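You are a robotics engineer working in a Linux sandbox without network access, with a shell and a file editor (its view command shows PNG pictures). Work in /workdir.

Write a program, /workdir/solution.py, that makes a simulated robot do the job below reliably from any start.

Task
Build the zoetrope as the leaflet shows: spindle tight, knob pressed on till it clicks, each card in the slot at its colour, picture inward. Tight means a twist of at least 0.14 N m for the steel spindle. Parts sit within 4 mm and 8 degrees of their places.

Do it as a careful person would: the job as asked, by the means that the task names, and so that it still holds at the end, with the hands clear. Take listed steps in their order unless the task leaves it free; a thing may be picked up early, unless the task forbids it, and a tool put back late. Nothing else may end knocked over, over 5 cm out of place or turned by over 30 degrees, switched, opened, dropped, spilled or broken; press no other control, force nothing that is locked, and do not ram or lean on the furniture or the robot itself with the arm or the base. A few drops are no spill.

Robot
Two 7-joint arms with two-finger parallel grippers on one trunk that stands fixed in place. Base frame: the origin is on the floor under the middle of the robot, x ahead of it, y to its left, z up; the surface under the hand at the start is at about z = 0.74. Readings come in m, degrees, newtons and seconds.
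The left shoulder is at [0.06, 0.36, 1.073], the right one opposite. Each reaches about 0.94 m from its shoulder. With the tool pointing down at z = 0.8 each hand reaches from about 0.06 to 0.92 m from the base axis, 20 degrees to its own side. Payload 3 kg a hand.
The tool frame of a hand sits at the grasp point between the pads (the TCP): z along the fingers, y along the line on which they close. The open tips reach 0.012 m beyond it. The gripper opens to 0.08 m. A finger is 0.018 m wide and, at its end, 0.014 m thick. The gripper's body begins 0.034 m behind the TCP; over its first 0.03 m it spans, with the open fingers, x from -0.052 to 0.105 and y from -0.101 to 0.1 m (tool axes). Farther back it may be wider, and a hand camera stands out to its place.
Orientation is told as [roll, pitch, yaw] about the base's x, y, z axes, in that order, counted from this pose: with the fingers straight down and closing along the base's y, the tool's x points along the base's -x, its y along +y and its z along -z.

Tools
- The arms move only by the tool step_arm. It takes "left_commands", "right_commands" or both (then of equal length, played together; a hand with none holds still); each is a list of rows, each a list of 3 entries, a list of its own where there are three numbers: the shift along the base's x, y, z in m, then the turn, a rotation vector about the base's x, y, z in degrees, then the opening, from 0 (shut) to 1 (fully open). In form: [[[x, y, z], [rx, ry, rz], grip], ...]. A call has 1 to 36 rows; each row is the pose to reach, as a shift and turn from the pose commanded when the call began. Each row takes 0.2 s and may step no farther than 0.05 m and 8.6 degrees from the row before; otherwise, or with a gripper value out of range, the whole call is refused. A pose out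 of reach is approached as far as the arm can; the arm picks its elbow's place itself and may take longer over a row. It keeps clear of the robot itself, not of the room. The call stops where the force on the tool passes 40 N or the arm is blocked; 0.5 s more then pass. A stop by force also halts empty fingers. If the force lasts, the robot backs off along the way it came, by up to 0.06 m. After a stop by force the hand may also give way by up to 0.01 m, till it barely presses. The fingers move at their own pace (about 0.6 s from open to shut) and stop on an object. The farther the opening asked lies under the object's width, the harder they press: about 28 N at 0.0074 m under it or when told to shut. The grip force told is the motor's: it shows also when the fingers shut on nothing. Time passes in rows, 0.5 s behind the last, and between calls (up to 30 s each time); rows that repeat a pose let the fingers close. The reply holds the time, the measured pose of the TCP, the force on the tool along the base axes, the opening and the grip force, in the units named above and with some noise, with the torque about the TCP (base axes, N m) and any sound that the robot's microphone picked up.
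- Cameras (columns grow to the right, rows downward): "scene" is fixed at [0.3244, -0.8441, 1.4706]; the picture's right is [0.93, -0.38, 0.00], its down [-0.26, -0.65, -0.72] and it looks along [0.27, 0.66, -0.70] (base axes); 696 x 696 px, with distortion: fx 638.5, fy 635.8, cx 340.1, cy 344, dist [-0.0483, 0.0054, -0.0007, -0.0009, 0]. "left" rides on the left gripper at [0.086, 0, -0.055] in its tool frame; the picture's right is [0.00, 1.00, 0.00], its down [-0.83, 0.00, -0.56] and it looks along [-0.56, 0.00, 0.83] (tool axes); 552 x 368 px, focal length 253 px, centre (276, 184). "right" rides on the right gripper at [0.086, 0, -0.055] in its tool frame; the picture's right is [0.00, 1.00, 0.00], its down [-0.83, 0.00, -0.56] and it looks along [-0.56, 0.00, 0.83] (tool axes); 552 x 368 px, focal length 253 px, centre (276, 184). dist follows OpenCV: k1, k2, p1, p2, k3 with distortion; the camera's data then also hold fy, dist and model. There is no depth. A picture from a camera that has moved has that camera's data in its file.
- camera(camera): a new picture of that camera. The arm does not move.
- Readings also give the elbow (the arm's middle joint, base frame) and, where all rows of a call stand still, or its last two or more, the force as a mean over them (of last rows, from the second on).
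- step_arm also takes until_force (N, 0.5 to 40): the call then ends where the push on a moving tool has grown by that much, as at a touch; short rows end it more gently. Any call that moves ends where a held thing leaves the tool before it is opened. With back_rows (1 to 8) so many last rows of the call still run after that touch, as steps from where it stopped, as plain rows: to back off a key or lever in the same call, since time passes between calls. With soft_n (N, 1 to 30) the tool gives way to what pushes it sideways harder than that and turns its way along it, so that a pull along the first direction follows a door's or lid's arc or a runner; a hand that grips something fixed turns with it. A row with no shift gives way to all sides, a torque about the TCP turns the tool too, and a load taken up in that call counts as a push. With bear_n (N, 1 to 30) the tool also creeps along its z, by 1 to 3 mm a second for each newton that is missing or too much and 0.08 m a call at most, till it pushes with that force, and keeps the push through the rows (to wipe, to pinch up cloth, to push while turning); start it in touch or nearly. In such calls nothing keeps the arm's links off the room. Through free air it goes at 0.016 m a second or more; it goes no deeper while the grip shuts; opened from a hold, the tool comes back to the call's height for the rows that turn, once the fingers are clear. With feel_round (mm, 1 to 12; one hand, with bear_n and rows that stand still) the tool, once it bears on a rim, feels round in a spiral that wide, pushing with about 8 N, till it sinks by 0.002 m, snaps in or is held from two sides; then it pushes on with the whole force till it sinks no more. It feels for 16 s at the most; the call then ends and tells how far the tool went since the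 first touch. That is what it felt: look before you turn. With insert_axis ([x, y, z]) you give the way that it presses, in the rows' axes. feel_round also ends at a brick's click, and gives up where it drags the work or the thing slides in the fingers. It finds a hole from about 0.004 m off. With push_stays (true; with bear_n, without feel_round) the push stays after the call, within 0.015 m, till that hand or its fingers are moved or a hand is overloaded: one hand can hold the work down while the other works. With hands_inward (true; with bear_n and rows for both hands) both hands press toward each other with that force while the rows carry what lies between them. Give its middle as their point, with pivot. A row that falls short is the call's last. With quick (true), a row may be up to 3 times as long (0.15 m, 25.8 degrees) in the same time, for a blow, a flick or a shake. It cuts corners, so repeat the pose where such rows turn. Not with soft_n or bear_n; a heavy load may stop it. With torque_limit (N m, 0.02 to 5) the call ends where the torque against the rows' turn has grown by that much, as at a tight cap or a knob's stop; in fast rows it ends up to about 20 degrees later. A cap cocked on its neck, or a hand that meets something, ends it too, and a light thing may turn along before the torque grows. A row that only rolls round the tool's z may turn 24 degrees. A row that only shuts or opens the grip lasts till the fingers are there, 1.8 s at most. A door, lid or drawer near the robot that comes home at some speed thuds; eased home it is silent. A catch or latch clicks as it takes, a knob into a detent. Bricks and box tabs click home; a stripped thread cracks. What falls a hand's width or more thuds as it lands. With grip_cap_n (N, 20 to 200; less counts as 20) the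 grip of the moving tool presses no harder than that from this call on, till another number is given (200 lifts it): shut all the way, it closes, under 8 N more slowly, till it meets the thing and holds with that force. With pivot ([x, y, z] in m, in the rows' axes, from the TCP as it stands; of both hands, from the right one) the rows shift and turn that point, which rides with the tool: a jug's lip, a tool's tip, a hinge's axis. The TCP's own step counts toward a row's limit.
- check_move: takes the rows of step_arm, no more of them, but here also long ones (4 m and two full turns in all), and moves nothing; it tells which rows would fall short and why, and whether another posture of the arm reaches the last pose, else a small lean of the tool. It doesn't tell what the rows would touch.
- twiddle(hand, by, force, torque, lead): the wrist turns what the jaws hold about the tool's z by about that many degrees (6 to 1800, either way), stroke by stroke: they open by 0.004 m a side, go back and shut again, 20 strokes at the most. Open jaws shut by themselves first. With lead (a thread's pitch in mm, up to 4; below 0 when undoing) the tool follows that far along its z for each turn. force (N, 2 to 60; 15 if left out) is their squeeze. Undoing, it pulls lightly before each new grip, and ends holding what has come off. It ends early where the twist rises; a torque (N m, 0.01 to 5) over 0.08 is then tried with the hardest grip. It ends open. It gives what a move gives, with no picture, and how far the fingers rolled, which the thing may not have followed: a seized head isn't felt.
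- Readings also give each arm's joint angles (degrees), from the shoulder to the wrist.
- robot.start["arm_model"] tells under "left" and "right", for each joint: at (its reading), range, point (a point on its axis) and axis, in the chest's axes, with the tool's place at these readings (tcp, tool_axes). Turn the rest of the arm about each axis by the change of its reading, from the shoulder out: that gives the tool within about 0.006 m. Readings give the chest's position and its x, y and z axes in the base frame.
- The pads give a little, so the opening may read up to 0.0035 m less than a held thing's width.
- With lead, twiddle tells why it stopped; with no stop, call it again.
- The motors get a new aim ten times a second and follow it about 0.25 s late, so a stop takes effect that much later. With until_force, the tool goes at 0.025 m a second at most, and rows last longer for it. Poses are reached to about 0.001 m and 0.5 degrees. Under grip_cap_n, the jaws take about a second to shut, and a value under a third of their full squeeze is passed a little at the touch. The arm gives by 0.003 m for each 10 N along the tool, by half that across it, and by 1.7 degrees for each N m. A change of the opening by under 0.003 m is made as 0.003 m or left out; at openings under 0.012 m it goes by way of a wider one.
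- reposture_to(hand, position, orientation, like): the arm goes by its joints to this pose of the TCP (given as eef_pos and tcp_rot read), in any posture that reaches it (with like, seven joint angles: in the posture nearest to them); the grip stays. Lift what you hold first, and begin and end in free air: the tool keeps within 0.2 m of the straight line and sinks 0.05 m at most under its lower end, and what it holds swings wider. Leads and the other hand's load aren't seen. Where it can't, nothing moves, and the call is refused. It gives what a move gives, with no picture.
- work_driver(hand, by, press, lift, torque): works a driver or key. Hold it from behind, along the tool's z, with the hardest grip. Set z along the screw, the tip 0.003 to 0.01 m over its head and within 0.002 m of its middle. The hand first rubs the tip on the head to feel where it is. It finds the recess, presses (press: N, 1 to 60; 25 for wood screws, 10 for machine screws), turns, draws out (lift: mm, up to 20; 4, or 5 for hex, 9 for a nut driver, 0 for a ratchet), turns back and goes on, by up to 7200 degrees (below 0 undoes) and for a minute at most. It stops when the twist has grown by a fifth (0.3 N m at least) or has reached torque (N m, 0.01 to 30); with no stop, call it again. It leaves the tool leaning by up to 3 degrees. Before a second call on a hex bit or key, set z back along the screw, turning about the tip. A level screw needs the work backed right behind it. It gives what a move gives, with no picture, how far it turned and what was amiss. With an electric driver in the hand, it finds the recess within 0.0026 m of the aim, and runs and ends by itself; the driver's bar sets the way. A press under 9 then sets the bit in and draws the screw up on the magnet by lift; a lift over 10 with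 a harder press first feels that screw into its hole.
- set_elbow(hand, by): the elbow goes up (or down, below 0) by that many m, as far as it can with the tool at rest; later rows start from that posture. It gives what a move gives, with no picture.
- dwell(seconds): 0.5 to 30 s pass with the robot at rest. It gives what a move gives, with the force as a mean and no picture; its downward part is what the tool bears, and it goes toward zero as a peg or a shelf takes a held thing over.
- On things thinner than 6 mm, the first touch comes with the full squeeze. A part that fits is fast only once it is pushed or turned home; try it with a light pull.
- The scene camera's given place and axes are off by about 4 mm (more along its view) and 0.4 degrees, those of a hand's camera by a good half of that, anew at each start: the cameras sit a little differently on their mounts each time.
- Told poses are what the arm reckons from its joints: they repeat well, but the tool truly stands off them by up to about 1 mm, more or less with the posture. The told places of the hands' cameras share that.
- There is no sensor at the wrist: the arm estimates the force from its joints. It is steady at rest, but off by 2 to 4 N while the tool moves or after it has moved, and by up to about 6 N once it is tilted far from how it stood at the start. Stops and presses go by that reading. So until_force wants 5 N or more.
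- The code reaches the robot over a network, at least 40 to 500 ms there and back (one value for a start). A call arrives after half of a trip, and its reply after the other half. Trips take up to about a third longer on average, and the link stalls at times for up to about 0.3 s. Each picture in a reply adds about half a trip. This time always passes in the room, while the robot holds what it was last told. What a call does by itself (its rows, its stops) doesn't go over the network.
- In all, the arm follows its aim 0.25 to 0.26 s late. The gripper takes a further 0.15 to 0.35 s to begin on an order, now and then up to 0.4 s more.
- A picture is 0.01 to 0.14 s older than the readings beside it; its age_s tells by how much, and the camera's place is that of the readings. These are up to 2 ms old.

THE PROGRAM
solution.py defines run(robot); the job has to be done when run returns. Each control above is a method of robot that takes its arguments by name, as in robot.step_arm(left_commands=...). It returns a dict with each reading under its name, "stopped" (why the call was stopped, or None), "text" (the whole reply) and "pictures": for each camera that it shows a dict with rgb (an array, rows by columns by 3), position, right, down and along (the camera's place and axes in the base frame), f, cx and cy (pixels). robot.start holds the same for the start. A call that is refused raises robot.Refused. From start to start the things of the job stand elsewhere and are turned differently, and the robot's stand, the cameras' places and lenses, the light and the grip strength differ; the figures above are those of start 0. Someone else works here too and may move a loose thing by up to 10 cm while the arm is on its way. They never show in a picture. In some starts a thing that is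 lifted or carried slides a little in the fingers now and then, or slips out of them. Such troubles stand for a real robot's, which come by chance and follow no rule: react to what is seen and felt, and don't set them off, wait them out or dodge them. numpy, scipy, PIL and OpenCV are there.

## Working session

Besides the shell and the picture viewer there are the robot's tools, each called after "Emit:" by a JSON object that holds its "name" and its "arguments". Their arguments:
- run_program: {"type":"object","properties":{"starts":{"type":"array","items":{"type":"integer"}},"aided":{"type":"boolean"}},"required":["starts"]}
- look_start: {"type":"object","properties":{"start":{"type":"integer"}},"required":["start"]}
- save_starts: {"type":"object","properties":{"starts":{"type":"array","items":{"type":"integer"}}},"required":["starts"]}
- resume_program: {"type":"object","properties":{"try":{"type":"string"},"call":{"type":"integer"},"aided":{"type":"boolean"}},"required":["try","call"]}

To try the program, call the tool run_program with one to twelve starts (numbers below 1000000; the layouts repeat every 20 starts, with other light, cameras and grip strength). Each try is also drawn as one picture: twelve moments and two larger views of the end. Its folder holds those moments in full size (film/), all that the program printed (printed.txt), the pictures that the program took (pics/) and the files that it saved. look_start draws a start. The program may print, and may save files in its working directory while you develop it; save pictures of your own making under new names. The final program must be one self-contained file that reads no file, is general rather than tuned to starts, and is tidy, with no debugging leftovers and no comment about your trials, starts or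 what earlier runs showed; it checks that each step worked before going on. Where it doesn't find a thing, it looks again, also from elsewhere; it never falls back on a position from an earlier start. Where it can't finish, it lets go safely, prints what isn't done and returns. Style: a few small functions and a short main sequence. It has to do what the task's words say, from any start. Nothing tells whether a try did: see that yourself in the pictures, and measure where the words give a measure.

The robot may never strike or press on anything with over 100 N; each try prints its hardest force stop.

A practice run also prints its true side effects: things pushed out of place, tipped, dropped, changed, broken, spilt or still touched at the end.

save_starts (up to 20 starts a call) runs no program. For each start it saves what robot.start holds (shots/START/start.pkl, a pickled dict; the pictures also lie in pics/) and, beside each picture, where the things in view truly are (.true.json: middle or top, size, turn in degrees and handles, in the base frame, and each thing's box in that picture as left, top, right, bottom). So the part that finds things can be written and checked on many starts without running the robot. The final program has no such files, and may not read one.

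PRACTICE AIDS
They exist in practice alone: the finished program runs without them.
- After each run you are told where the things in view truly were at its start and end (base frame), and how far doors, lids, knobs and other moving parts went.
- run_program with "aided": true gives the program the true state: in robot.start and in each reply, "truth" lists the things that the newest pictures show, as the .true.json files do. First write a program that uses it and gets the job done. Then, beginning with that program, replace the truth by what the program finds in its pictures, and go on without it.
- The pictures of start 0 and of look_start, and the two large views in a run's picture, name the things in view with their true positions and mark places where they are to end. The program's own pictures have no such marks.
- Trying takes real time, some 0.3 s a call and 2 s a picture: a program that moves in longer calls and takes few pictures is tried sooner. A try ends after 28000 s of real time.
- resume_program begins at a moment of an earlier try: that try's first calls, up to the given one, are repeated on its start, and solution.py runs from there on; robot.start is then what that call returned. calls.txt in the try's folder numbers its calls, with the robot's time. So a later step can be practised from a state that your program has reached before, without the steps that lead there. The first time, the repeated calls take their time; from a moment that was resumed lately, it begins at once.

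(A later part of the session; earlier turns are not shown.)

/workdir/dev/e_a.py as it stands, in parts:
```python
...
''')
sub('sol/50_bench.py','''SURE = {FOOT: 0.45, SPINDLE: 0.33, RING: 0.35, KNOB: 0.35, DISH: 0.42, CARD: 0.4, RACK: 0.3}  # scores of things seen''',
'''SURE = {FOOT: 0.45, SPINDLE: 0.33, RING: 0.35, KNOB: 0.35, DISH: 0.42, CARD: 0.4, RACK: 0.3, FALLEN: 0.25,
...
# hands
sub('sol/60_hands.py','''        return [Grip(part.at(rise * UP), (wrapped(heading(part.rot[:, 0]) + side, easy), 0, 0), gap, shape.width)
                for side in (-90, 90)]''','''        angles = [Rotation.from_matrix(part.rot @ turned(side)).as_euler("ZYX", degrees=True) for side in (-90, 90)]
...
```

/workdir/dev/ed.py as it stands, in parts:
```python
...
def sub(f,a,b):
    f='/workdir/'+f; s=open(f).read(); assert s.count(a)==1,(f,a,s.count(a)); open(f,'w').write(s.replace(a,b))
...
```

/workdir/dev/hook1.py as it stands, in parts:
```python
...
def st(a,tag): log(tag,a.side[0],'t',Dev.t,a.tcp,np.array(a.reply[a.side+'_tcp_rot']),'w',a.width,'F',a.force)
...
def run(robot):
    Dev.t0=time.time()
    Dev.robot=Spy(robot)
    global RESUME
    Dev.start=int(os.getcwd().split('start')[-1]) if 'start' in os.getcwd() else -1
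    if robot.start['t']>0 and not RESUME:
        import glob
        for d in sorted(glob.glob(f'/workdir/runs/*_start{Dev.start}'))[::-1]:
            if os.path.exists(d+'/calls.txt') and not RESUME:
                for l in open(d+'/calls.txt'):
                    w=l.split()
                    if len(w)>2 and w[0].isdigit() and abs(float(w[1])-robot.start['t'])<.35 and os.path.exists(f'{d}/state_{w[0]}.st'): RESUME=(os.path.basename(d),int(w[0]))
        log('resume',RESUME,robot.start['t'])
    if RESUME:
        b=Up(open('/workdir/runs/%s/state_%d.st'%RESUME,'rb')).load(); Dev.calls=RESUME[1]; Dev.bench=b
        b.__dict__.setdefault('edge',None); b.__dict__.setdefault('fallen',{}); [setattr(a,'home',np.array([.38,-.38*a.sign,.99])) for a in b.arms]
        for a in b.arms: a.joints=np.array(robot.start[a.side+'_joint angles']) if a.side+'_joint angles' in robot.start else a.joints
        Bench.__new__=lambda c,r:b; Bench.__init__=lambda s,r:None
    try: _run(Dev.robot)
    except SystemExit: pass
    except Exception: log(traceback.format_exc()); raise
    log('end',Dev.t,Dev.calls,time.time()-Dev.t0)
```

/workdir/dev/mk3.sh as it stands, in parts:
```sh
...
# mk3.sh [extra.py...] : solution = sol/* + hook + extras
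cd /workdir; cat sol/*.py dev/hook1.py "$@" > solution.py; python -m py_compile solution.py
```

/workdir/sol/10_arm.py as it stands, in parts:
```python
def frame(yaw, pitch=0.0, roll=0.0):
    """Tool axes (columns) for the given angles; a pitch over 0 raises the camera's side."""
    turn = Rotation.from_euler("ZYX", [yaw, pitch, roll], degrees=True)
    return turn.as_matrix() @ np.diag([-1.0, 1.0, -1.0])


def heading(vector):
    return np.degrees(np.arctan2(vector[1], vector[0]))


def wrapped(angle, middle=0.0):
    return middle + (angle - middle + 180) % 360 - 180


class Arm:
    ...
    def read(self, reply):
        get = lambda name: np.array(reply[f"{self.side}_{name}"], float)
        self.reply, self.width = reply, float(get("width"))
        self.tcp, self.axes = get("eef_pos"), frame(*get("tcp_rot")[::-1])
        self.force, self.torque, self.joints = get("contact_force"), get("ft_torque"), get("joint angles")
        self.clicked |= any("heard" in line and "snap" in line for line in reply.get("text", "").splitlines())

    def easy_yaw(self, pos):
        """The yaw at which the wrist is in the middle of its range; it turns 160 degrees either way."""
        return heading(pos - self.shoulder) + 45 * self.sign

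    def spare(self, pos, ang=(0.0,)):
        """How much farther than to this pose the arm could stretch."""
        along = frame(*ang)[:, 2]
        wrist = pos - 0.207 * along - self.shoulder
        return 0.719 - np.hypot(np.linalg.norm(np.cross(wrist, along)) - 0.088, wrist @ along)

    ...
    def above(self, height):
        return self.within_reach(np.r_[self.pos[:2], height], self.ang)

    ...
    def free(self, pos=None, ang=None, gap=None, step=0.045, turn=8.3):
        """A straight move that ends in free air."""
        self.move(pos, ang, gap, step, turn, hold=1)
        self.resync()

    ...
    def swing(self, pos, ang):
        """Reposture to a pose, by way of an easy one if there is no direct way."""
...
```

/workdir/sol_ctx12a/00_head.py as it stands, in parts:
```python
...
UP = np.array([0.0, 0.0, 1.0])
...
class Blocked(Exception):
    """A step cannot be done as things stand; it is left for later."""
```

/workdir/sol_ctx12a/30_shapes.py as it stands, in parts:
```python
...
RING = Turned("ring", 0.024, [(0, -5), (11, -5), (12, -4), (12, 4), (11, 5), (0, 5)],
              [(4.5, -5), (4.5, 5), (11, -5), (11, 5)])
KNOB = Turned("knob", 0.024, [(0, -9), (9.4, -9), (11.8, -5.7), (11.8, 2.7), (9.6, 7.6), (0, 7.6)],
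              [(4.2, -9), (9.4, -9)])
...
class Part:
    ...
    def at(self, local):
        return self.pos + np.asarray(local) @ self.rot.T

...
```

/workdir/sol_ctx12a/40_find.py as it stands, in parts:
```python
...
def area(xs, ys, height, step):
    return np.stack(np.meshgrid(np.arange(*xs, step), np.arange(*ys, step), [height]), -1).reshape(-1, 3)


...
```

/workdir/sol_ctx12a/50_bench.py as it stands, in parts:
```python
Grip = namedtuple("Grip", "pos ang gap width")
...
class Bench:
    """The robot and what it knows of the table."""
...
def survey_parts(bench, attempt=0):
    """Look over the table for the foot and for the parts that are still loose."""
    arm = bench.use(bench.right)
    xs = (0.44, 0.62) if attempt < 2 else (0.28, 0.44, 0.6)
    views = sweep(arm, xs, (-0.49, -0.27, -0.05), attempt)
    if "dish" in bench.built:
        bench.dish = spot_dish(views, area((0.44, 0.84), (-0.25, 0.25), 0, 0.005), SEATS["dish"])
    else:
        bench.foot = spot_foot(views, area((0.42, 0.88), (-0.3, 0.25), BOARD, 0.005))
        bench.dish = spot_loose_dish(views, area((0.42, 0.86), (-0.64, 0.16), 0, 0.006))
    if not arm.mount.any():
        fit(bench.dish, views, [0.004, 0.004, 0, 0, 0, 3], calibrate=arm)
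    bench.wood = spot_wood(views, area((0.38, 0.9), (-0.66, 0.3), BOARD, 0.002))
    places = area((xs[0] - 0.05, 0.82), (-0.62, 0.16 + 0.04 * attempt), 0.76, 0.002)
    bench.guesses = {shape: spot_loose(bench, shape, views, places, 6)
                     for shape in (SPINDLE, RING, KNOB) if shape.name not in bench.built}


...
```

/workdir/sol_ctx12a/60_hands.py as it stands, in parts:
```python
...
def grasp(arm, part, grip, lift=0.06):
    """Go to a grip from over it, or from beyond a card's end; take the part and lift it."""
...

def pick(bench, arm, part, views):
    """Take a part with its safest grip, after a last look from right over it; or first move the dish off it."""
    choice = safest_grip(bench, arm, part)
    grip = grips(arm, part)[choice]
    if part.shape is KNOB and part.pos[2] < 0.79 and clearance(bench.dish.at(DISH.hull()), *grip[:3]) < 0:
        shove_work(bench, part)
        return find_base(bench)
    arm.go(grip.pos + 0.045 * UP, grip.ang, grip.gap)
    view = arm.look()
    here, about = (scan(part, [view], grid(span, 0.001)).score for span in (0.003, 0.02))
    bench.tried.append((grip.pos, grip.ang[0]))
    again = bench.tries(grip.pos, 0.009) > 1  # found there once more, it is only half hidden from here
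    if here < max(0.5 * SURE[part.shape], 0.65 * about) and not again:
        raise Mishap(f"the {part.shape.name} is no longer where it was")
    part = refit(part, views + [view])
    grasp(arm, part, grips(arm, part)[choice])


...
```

View /workdir/v/a.png

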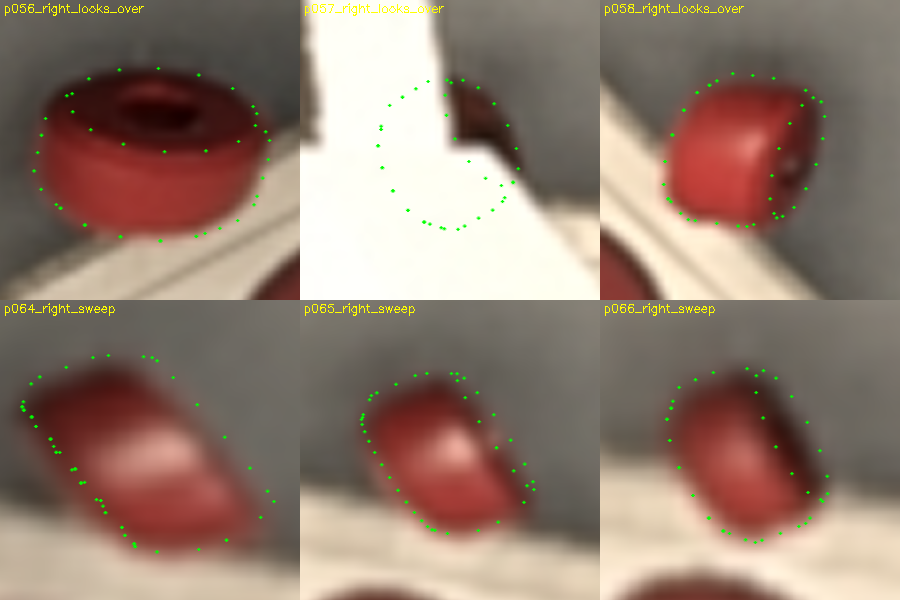

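```bash
cd /workdir && python - <<'E'
import sys; sys.path.insert(0,'dev')
from ed import sub
sub('sol/50_bench.py','''    places = area((xs[0] - 0.05, 0.82), (-0.62, 0.16 + 0.04 * attempt), 0.76, 0.002)
''','''    places = area((xs[0] - 0.05, 0.96 if attempt == 2 else 0.82), (-0.62, 0.16 + 0.04 * attempt), 0.76, 0.002)
''')
sub('sol/60_hands.py','''def pick(bench, arm, part, views):''','''def reach_out(arm, part):
    """Take a ring or knob that has rolled too far for an upright hand with a leaning one."""
    ang, hull = (wrapped(heading(arm.shoulder - part.pos), arm.easy_yaw(part.pos)), 44, 0), part.at(part.shape.hull())
    _, closing, along = frame(*ang).T
    pos = np.r_[(part.pos - 0.004 * along)[:2], hull[:, 2].min() + 0.017]
    if arm.spare(pos, ang) < 0:
        raise Blocked("it lies out of reach")
    arm.free(arm.above(0.99), gap=0.042)
    arm.swing(pos - 0.15 * along + 0.15 * UP, ang)
    grasp(arm, part, Grip(pos, ang, arm.gap, np.ptp(hull @ closing)))


def pick(bench, arm, part, views):''')
sub('sol/60_hands.py','''    if part.shape is KNOB and part.pos[2] < 0.79 and''','''    if part.shape in (RING, KNOB) and arm.spare(grip.pos, grip.ang) < 0.003:
        return reach_out(arm, part)
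    if part.shape is KNOB and part.pos[2] < 0.79 and''')
sub('dev/hook1.py','''        Bench.__new__=lambda''','''        if os.path.exists('/workdir/runs/%s/state_%d.st.repose'%RESUME):
            for a in b.arms:
                a.read(robot.start); a.pos,a.rot,a.gap,a.held=a.tcp,a.axes,a.width,None; r=robot.start[a.side+'_tcp_rot']; a.ang=np.array([wrapped(r[2],a.easy_yaw(a.tcp)),r[1],r[0]])
        Bench.__new__=lambda''')
E
cp runs/056_start1038/state_218.st runs/056_start1038/state_236.st; touch runs/056_start1038/state_236.st.repose
cat > dev/x12.py <<'E'
STOP_AFTER='click'
VERBOSE=['reach_out','lay_flat']
E
bash dev/mk3.sh dev/x12.py
```

```text
(no output)
```

Emit:
{"name": "resume_program", "arguments": {"try": "056_start1038", "call": 236, "aided": true}}

```text
start 1038: the program ran to its end; ended at 742 s after 175 calls; force stops 0; side effects: none; picture: runs/057_start1038/film.png
truly, at the start (base frame, m): zoetrope foot middle [0.793, -0.006, 0.757], turned -127.0 degrees; brass bearing ring middle [0.63, -0.166, 0.763], turned 93.0 degrees; red zoetrope card middle [0.62, 0.454, 0.788], turned -96.0 degrees; orange zoetrope card middle [0.671, 0.304, 0.788], turned -96.0 degrees; yellow zoetrope card middle [0.81, 0.362, 0.788], turned -96.0 degrees; green zoetrope card middle [0.686, 0.447, 0.788], turned -96.0 degrees; teal zoetrope card middle [0.737, 0.297, 0.788], turned -96.0 degrees; blue zoetrope card middle [0.613, 0.382, 0.788], turned -96.0 degrees; purple zoetrope card middle [0.751, 0.44, 0.788], turned -96.0 degrees; pink zoetrope card middle [0.802, 0.29, 0.788], turned -96.0 degrees; brown zoetrope card middle [0.678, 0.375, 0.788], turned -96.0 degrees; grey zoetrope card middle [0.817, 0.434, 0.788], turned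 -96.0 degrees; white zoetrope card middle [0.605, 0.311, 0.788], turned -96.0 degrees; black zoetrope card middle [0.744, 0.369, 0.788], turned -96.0 degrees; slotted zoetrope dish middle [0.777, -0.334, 0.773], turned -119.0 degrees; steel spindle middle [0.581, -0.212, 0.786], turned -97.0 degrees
truly, at the end (base frame, m): zoetrope foot middle [0.644, 0.012, 0.757], turned -131.0 degrees; red zoetrope card middle [0.62, 0.454, 0.788], turned -96.0 degrees; yellow zoetrope card middle [0.81, 0.362, 0.788], turned -96.0 degrees; green zoetrope card middle [0.686, 0.447, 0.788], turned -96.0 degrees; blue zoetrope card middle [0.613, 0.382, 0.788], turned -96.0 degrees; purple zoetrope card middle [0.751, 0.44, 0.788], turned -96.0 degrees; brown zoetrope card middle [0.678, 0.375, 0.788], turned -96.0 degrees; grey zoetrope card middle [0.817, 0.434, 0.788], turned -96.0 degrees; black zoetrope card middle [0.744, 0.369, 0.788], turned -96.0 degrees; slotted zoetrope dish middle [0.644, 0.013, 0.813], turned 15.0 degrees; spindle knob middle [0.644, 0.012, 0.838], turned -43.0 degrees; zoetrope parts board middle [0.684, -0.294, 0.749], turned -97.0 degrees; zoetrope leaflet middle [1.019, 0.108, 0.873], turned -93.0 degrees; zoetrope card board middle [0.718, 0.371, 0.749], turned -96.0 degrees
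knob: the knob does not come the right way up
knob: the knob is not in its place
```

```bash
cd /workdir && cut -c1-230 runs/057_start1038/log.txt | tail -90
```

```text
resume ('056_start1038', 236) 437.4
== knob #236 t0 real0
   #240 p1 inspect knob [ 0.6351 -0.3588  0.7691] s0.01
   #244 p3 inspect knob [ 0.6402 -0.3595  0.7689] s0.01
      swing 248 r [ 0.46 -0.45  1.03] [-12 -21   0 147   0  54 -28] go
   #258 p9 survey_parts foot [0.6441 0.0156 0.74  ] s0.56 err[1.1 3.6 0. ] tilt0
      dish [0.6447 0.0135 0.798 ] s0.78 err[0.7 0.5 0. ] tilt0
      knob [0.6277 0.0628 0.8163] s0.32 [0.26, 0.16, 0.14, 0.08, 0.05]
   #262 p11 inspect knob [ 0.654  -0.0392  0.815 ] s0.28
   #266 p13 inspect knob [ 0.6538 -0.0395  0.8151] s0.27
   #270 p15 inspect knob [ 0.6558 -0.0419  0.8153] s0.26
   #274 p17 inspect knob [ 0.6557 -0.0416  0.8151] s0.25
   #292 p26 survey_parts foot [0.6441 0.0156 0.74  ] s0.56 err[1.1 3.6 0. ] tilt0
      dish [0.6446 0.013  0.798 ] s0.79 err[0.6 0.  0. ] tilt0
      knob [0.9015 0.1318 0.752 ] s0.51 [0.5, 0.27, 0.24, 0.2, 0.18, 0.16, 0.15, 0.09]
      swing 294 r [ 0.38 -0.38  0.99] [ -3 -35   0 165   0  50  -4] park
   #298 p28 inspect knob [0.8976 0.1266 0.7533] s0.75
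      . 299 free l [0.8494, 0.1134, 0.9904] [-0.1, -20.0, 19.8] w 0.0416 F [0.2, -0.4, 0.2] T -0.1 [-131.0, 66.0]
      swing 300 l [0.79 0.16 1.02] [   1   29   12  104  -31    4 -155] reach_out
      . 300 reach_out r [0.3801, -0.38, 0.9898] [0.2, 0.0, 0.0] w 0.0 F [0.5, 1.9, 0.2] T -0.02 [-131.0, 66.0]
      . 301 free l [0.8948, 0.127, 0.786] [-0.1, 43.7, 164.4] w 0.0416 F [0.6, -0.4, 0.9] T 0.0 [-131.0, 66.0]
      . 302 touch l [0.8945, 0.1273, 0.7587] [0.0, 43.7, 164.4] w 0.0416 F [1.3, -0.2, -0.3] T -0.02 [-131.0, 66.0]
      . 303 jaws l [0.8946, 0.1273, 0.7585] [-0.1, 43.7, 164.4] w 0.0241 F [1.1, -0.6, 0.9] T -0.01 [-131.0, 66.0]
   #303 p28 shut_on knob [0.8976 0.1266 0.7533] s0.75 w0.0241 ang[-196.   44.    0.] held[-1.4 -0.   5.9]
   #304 p29 regard 0 -> knob [0.8975 0.1265 0.7533] s0.00 0.53 d [0. 0. 0.] pitch -45.8
      . 305 free l [0.8945, 0.1275, 0.819] [0.0, 43.8, 164.4] w 0.0241 F [1.6, -1.5, 0.2] T 0.02 [-131.0, 66.0]
      . 306 free l [0.8947, 0.1279, 0.9894] [0.0, 43.9, 164.5] w 0.0241 F [1.8, -0.4, -0.6] T -0.15 [-131.0, 66.0]
      swing 307 l [0.5  0.1  0.99] [-34 -14  64 146 -67  17 -75] lay_flat
      . 307 lay_flat r [0.3801, -0.3801, 0.9898] [0.2, 0.0, 0.0] w 0.0 F [0.0, 2.0, 0.0] T 0.0 [-131.0, 66.0]
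      . 308 free l [0.5005, 0.0999, 0.7835] [-0.1, 44.0, -170.0] w 0.0241 F [1.9, -0.6, 0.1] T -0.06 [-131.0, 66.0]
      . 309 lay_flat l [0.5005, 0.1004, 0.7588] [-0.2, 44.0, -170.0] w 0.0241 F [0.2, -1.3, -0.5] T -0.11 [-131.0, 66.0]
      . 310 lay_flat l [0.5006, 0.1005, 0.7597] [-0.2, 44.0, -170.0] w 0.0241 F [0.6, -1.0, -0.3] T -0.13 [-131.0, 66.0]
      . 311 jaws l [0.5006, 0.1006, 0.7597] [-0.2, 44.0, -170.0] w 0.0451 F [0.5, -0.9, -0.2] T -0.15 [-131.0, 66.0]
      . 312 free l [0.4521, 0.092, 0.8095] [-0.2, 44.0, -170.0] w 0.0451 F [0.8, -1.2, -1.4] T 0.02 [-131.0, 66.0]
      . 313 free l [0.4523, 0.091, 0.9194] [-0.1, 44.0, -170.0] w 0.0451 F [1.0, -0.9, -0.7] T -0.19 [-131.0, 66.0]
      swing 315 l [0.38 0.38 0.99] [ -4 -35   0 165   0  50  -3] park
   #319 p31 inspect knob [0.5041 0.1008 0.753 ] s0.79
   #324 p32 shut_on knob [0.5041 0.1008 0.7528] s0.81 w0.0227 ang[-7. -8.  0.] held[1.  0.  3.8]
   #325 p33 regard 0 -> knob [0.5041 0.1003 0.7528] s0.00 0.59 d [0. 0. 0.] pitch 81.0
      . 327 free r [0.5039, 0.1003, 0.9904] [-0.1, -7.9, -6.5] w 0.0227 F [0.6, -0.3, -0.6] T -0.16 [-131.0, 66.0]
      swing 328 r [ 0.5  -0.1   0.99] [-33 -14  64 146 -67  18 -75] lay_flat
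      . 328 lay_flat r [0.5002, -0.1002, 0.9901] [-0.1, 43.9, 169.8] w 0.0227 F [0.1, 3.1, 2.6] T -0.32 [-131.0, 66.0]
      . 329 free r [0.5003, -0.0999, 0.7837] [0.1, 44.0, 170.3] w 0.0227 F [0.6, 2.9, 0.6] T -0.51 [-131.0, 66.0]
      . 330 lay_flat r [0.5003, -0.0999, 0.755] [0.1, 44.0, 170.3] w 0.0227 F [0.0, 2.6, 1.8] T -0.2 [-131.0, 66.0]
      . 331 lay_flat r [0.5001, -0.1001, 0.756] [0.1, 44.0, 170.3] w 0.0227 F [0.2, 2.3, 0.7] T -0.23 [-131.0, 66.0]
      . 332 jaws r [0.5001, -0.1001, 0.756] [0.1, 44.0, 170.3] w 0.0448 F [0.1, 2.3, 0.8] T -0.23 [-131.0, 66.0]
      . 333 free r [0.452, -0.092, 0.8062] [0.1, 44.1, 170.3] w 0.0448 F [1.5, 2.6, 1.1] T -0.42 [-131.0, 66.0]
      . 334 free r [0.4521, -0.0921, 0.9198] [-0.1, 44.1, 169.7] w 0.0448 F [1.0, 1.2, 1.0] T -0.36 [-131.0, 66.0]
      swing 336 r [ 0.45 -0.09  1.03] [-10 -26  48 153 -45  20 -90] go
   #341 p35 inspect knob [ 0.496  -0.0998  0.7524] s0.66
   #346 p36 shut_on knob [ 0.4959 -0.0998  0.7523] s0.67 w0.0231 ang[-0. -8.  0.] held[ 0.7 -0.   3.9]
   #347 p37 regard 0 -> knob [ 0.4959 -0.0996  0.7523] s0.00 0.52 d [0. 0. 0.] pitch 71.7
      . 349 free r [0.4959, -0.0994, 0.9903] [0.0, -8.0, -0.2] w 0.0231 F [-0.4, 2.2, -0.5] T -0.23 [-131.0, 66.0]
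      swing 350 r [ 0.45 -0.15  0.99] [-25 -32  56 162 -41   5 -95] lay_flat
      . 350 lay_flat r [0.4501, -0.1505, 0.9902] [0.1, 43.6, 170.0] w 0.0231 F [0.3, 2.2, 0.4] T -0.43 [-131.0, 66.0]
      . 351 free r [0.4493, -0.1499, 0.7837] [-0.2, 44.4, 170.1] w 0.0231 F [-0.1, 2.5, 2.2] T -0.5 [-131.0, 66.0]
      . 352 lay_flat r [0.4502, -0.1491, 0.7572] [-0.1, 44.5, 170.1] w 0.0231 F [0.0, 2.6, 3.4] T -0.37 [-131.0, 66.0]
      . 353 lay_flat r [0.4503, -0.1493, 0.7581] [-0.1, 44.4, 170.1] w 0.0231 F [0.1, 2.4, 1.7] T -0.36 [-131.0, 66.0]
      . 354 jaws r [0.4503, -0.1493, 0.7581] [-0.1, 44.4, 170.1] w 0.0451 F [0.0, 2.4, 1.8] T -0.38 [-131.0, 66.0]
      . 355 free r [0.4022, -0.1418, 0.8082] [-0.2, 44.4, 170.1] w 0.0451 F [0.0, 2.5, 0.5] T -0.46 [-131.0, 66.0]
      . 356 free r [0.4018, -0.1411, 0.9194] [-0.2, 44.3, 169.9] w 0.0451 F [-0.1, 2.7, 0.4] T -0.36 [-131.0, 66.0]
!! #356 knob: the knob does not come the right way up
      swing 358 r [ 0.4  -0.14  1.03] [ 14 -34  24 164 -50  24 -90] recover
!! #364 knob: the knob is not in its place
   #368 p42 inspect knob [ 0.466 -0.151  0.749] s0.67
   #373 p43 shut_on knob [ 0.4661 -0.1513  0.749 ] s0.70 w0.0227 ang[ 0. -0.  0.] held[-0.3 -0.  12.5]
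   #374 p44 regard 0 -> knob [ 0.4661 -0.1512  0.749 ] s0.00 0.59 d [0. 0. 0.] pitch 179.9
   #377 p45 regard 0 -> knob [ 0.5009 -0.008   1.0399] s0.00 0.59 d [0. 0. 0.] pitch 179.9
      swing 379 l [0.38 0.38 0.99] [ -4 -35   0 165   0  50  -4] park
      swing 380 l [0.5  0.14 1.04] [-22   5  24 141  91  87  34] hand_over
   #383 p45 shut_on knob [ 0.5009 -0.008   1.0399] s0.00 w0.0227 ang[90. 90.  0.] held[ 0.3 -0.   8.3]
   #384 p46 regard 0 -> knob [ 0.4997 -0.008   1.0399] s0.00 0.39 d [0. 0. 0.] pitch -0.4
      swing 389 r [ 0.38 -0.38  0.99] [ -4 -36   0 165   0  50  -4] park
      swing 390 l [0.5  0.04 1.04] [ 26   1  10 122   0  57  36] hand_over
   #392 p47 regard 0 -> knob [0.6442 0.0127 0.8857] s0.00 0.39 d [0. 0. 0.] pitch -0.4
   #392 p47 watch_base dish [0.6441 0.0126 0.798 ] s0.73 err[ 0.1 -0.4  0. ] tilt0
      text 397 ['the left tool went since the first touch: [-0.001, 0.0, -0.0097]'] None
      STOP 397 stopped in row 3 (left hand): it sank and bears again, or is held from two sides; the commanded pose is now the measured one
   #398 p47 lower knob [0.6436 0.0124 0.8388] s0.00 above0.8 F[-0.1  0.9  2.9]
== click #402 t729.5 real383
   #404 p49 watch_base dish [0.6442 0.0127 0.798 ] s0.71 err[ 0.2 -0.3  0. ] tilt0
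      text 410 ['heard: snap'] snap
end 741.5 411 403.53117656707764
```

```bash
cd /workdir && cat sol/*.py > solution.py && python -m py_compile solution.py && awk 'length>120' solution.py | wc -l && rm -rf sol_ctx13a && cp -r sol sol_ctx13a
```

```text
0
```

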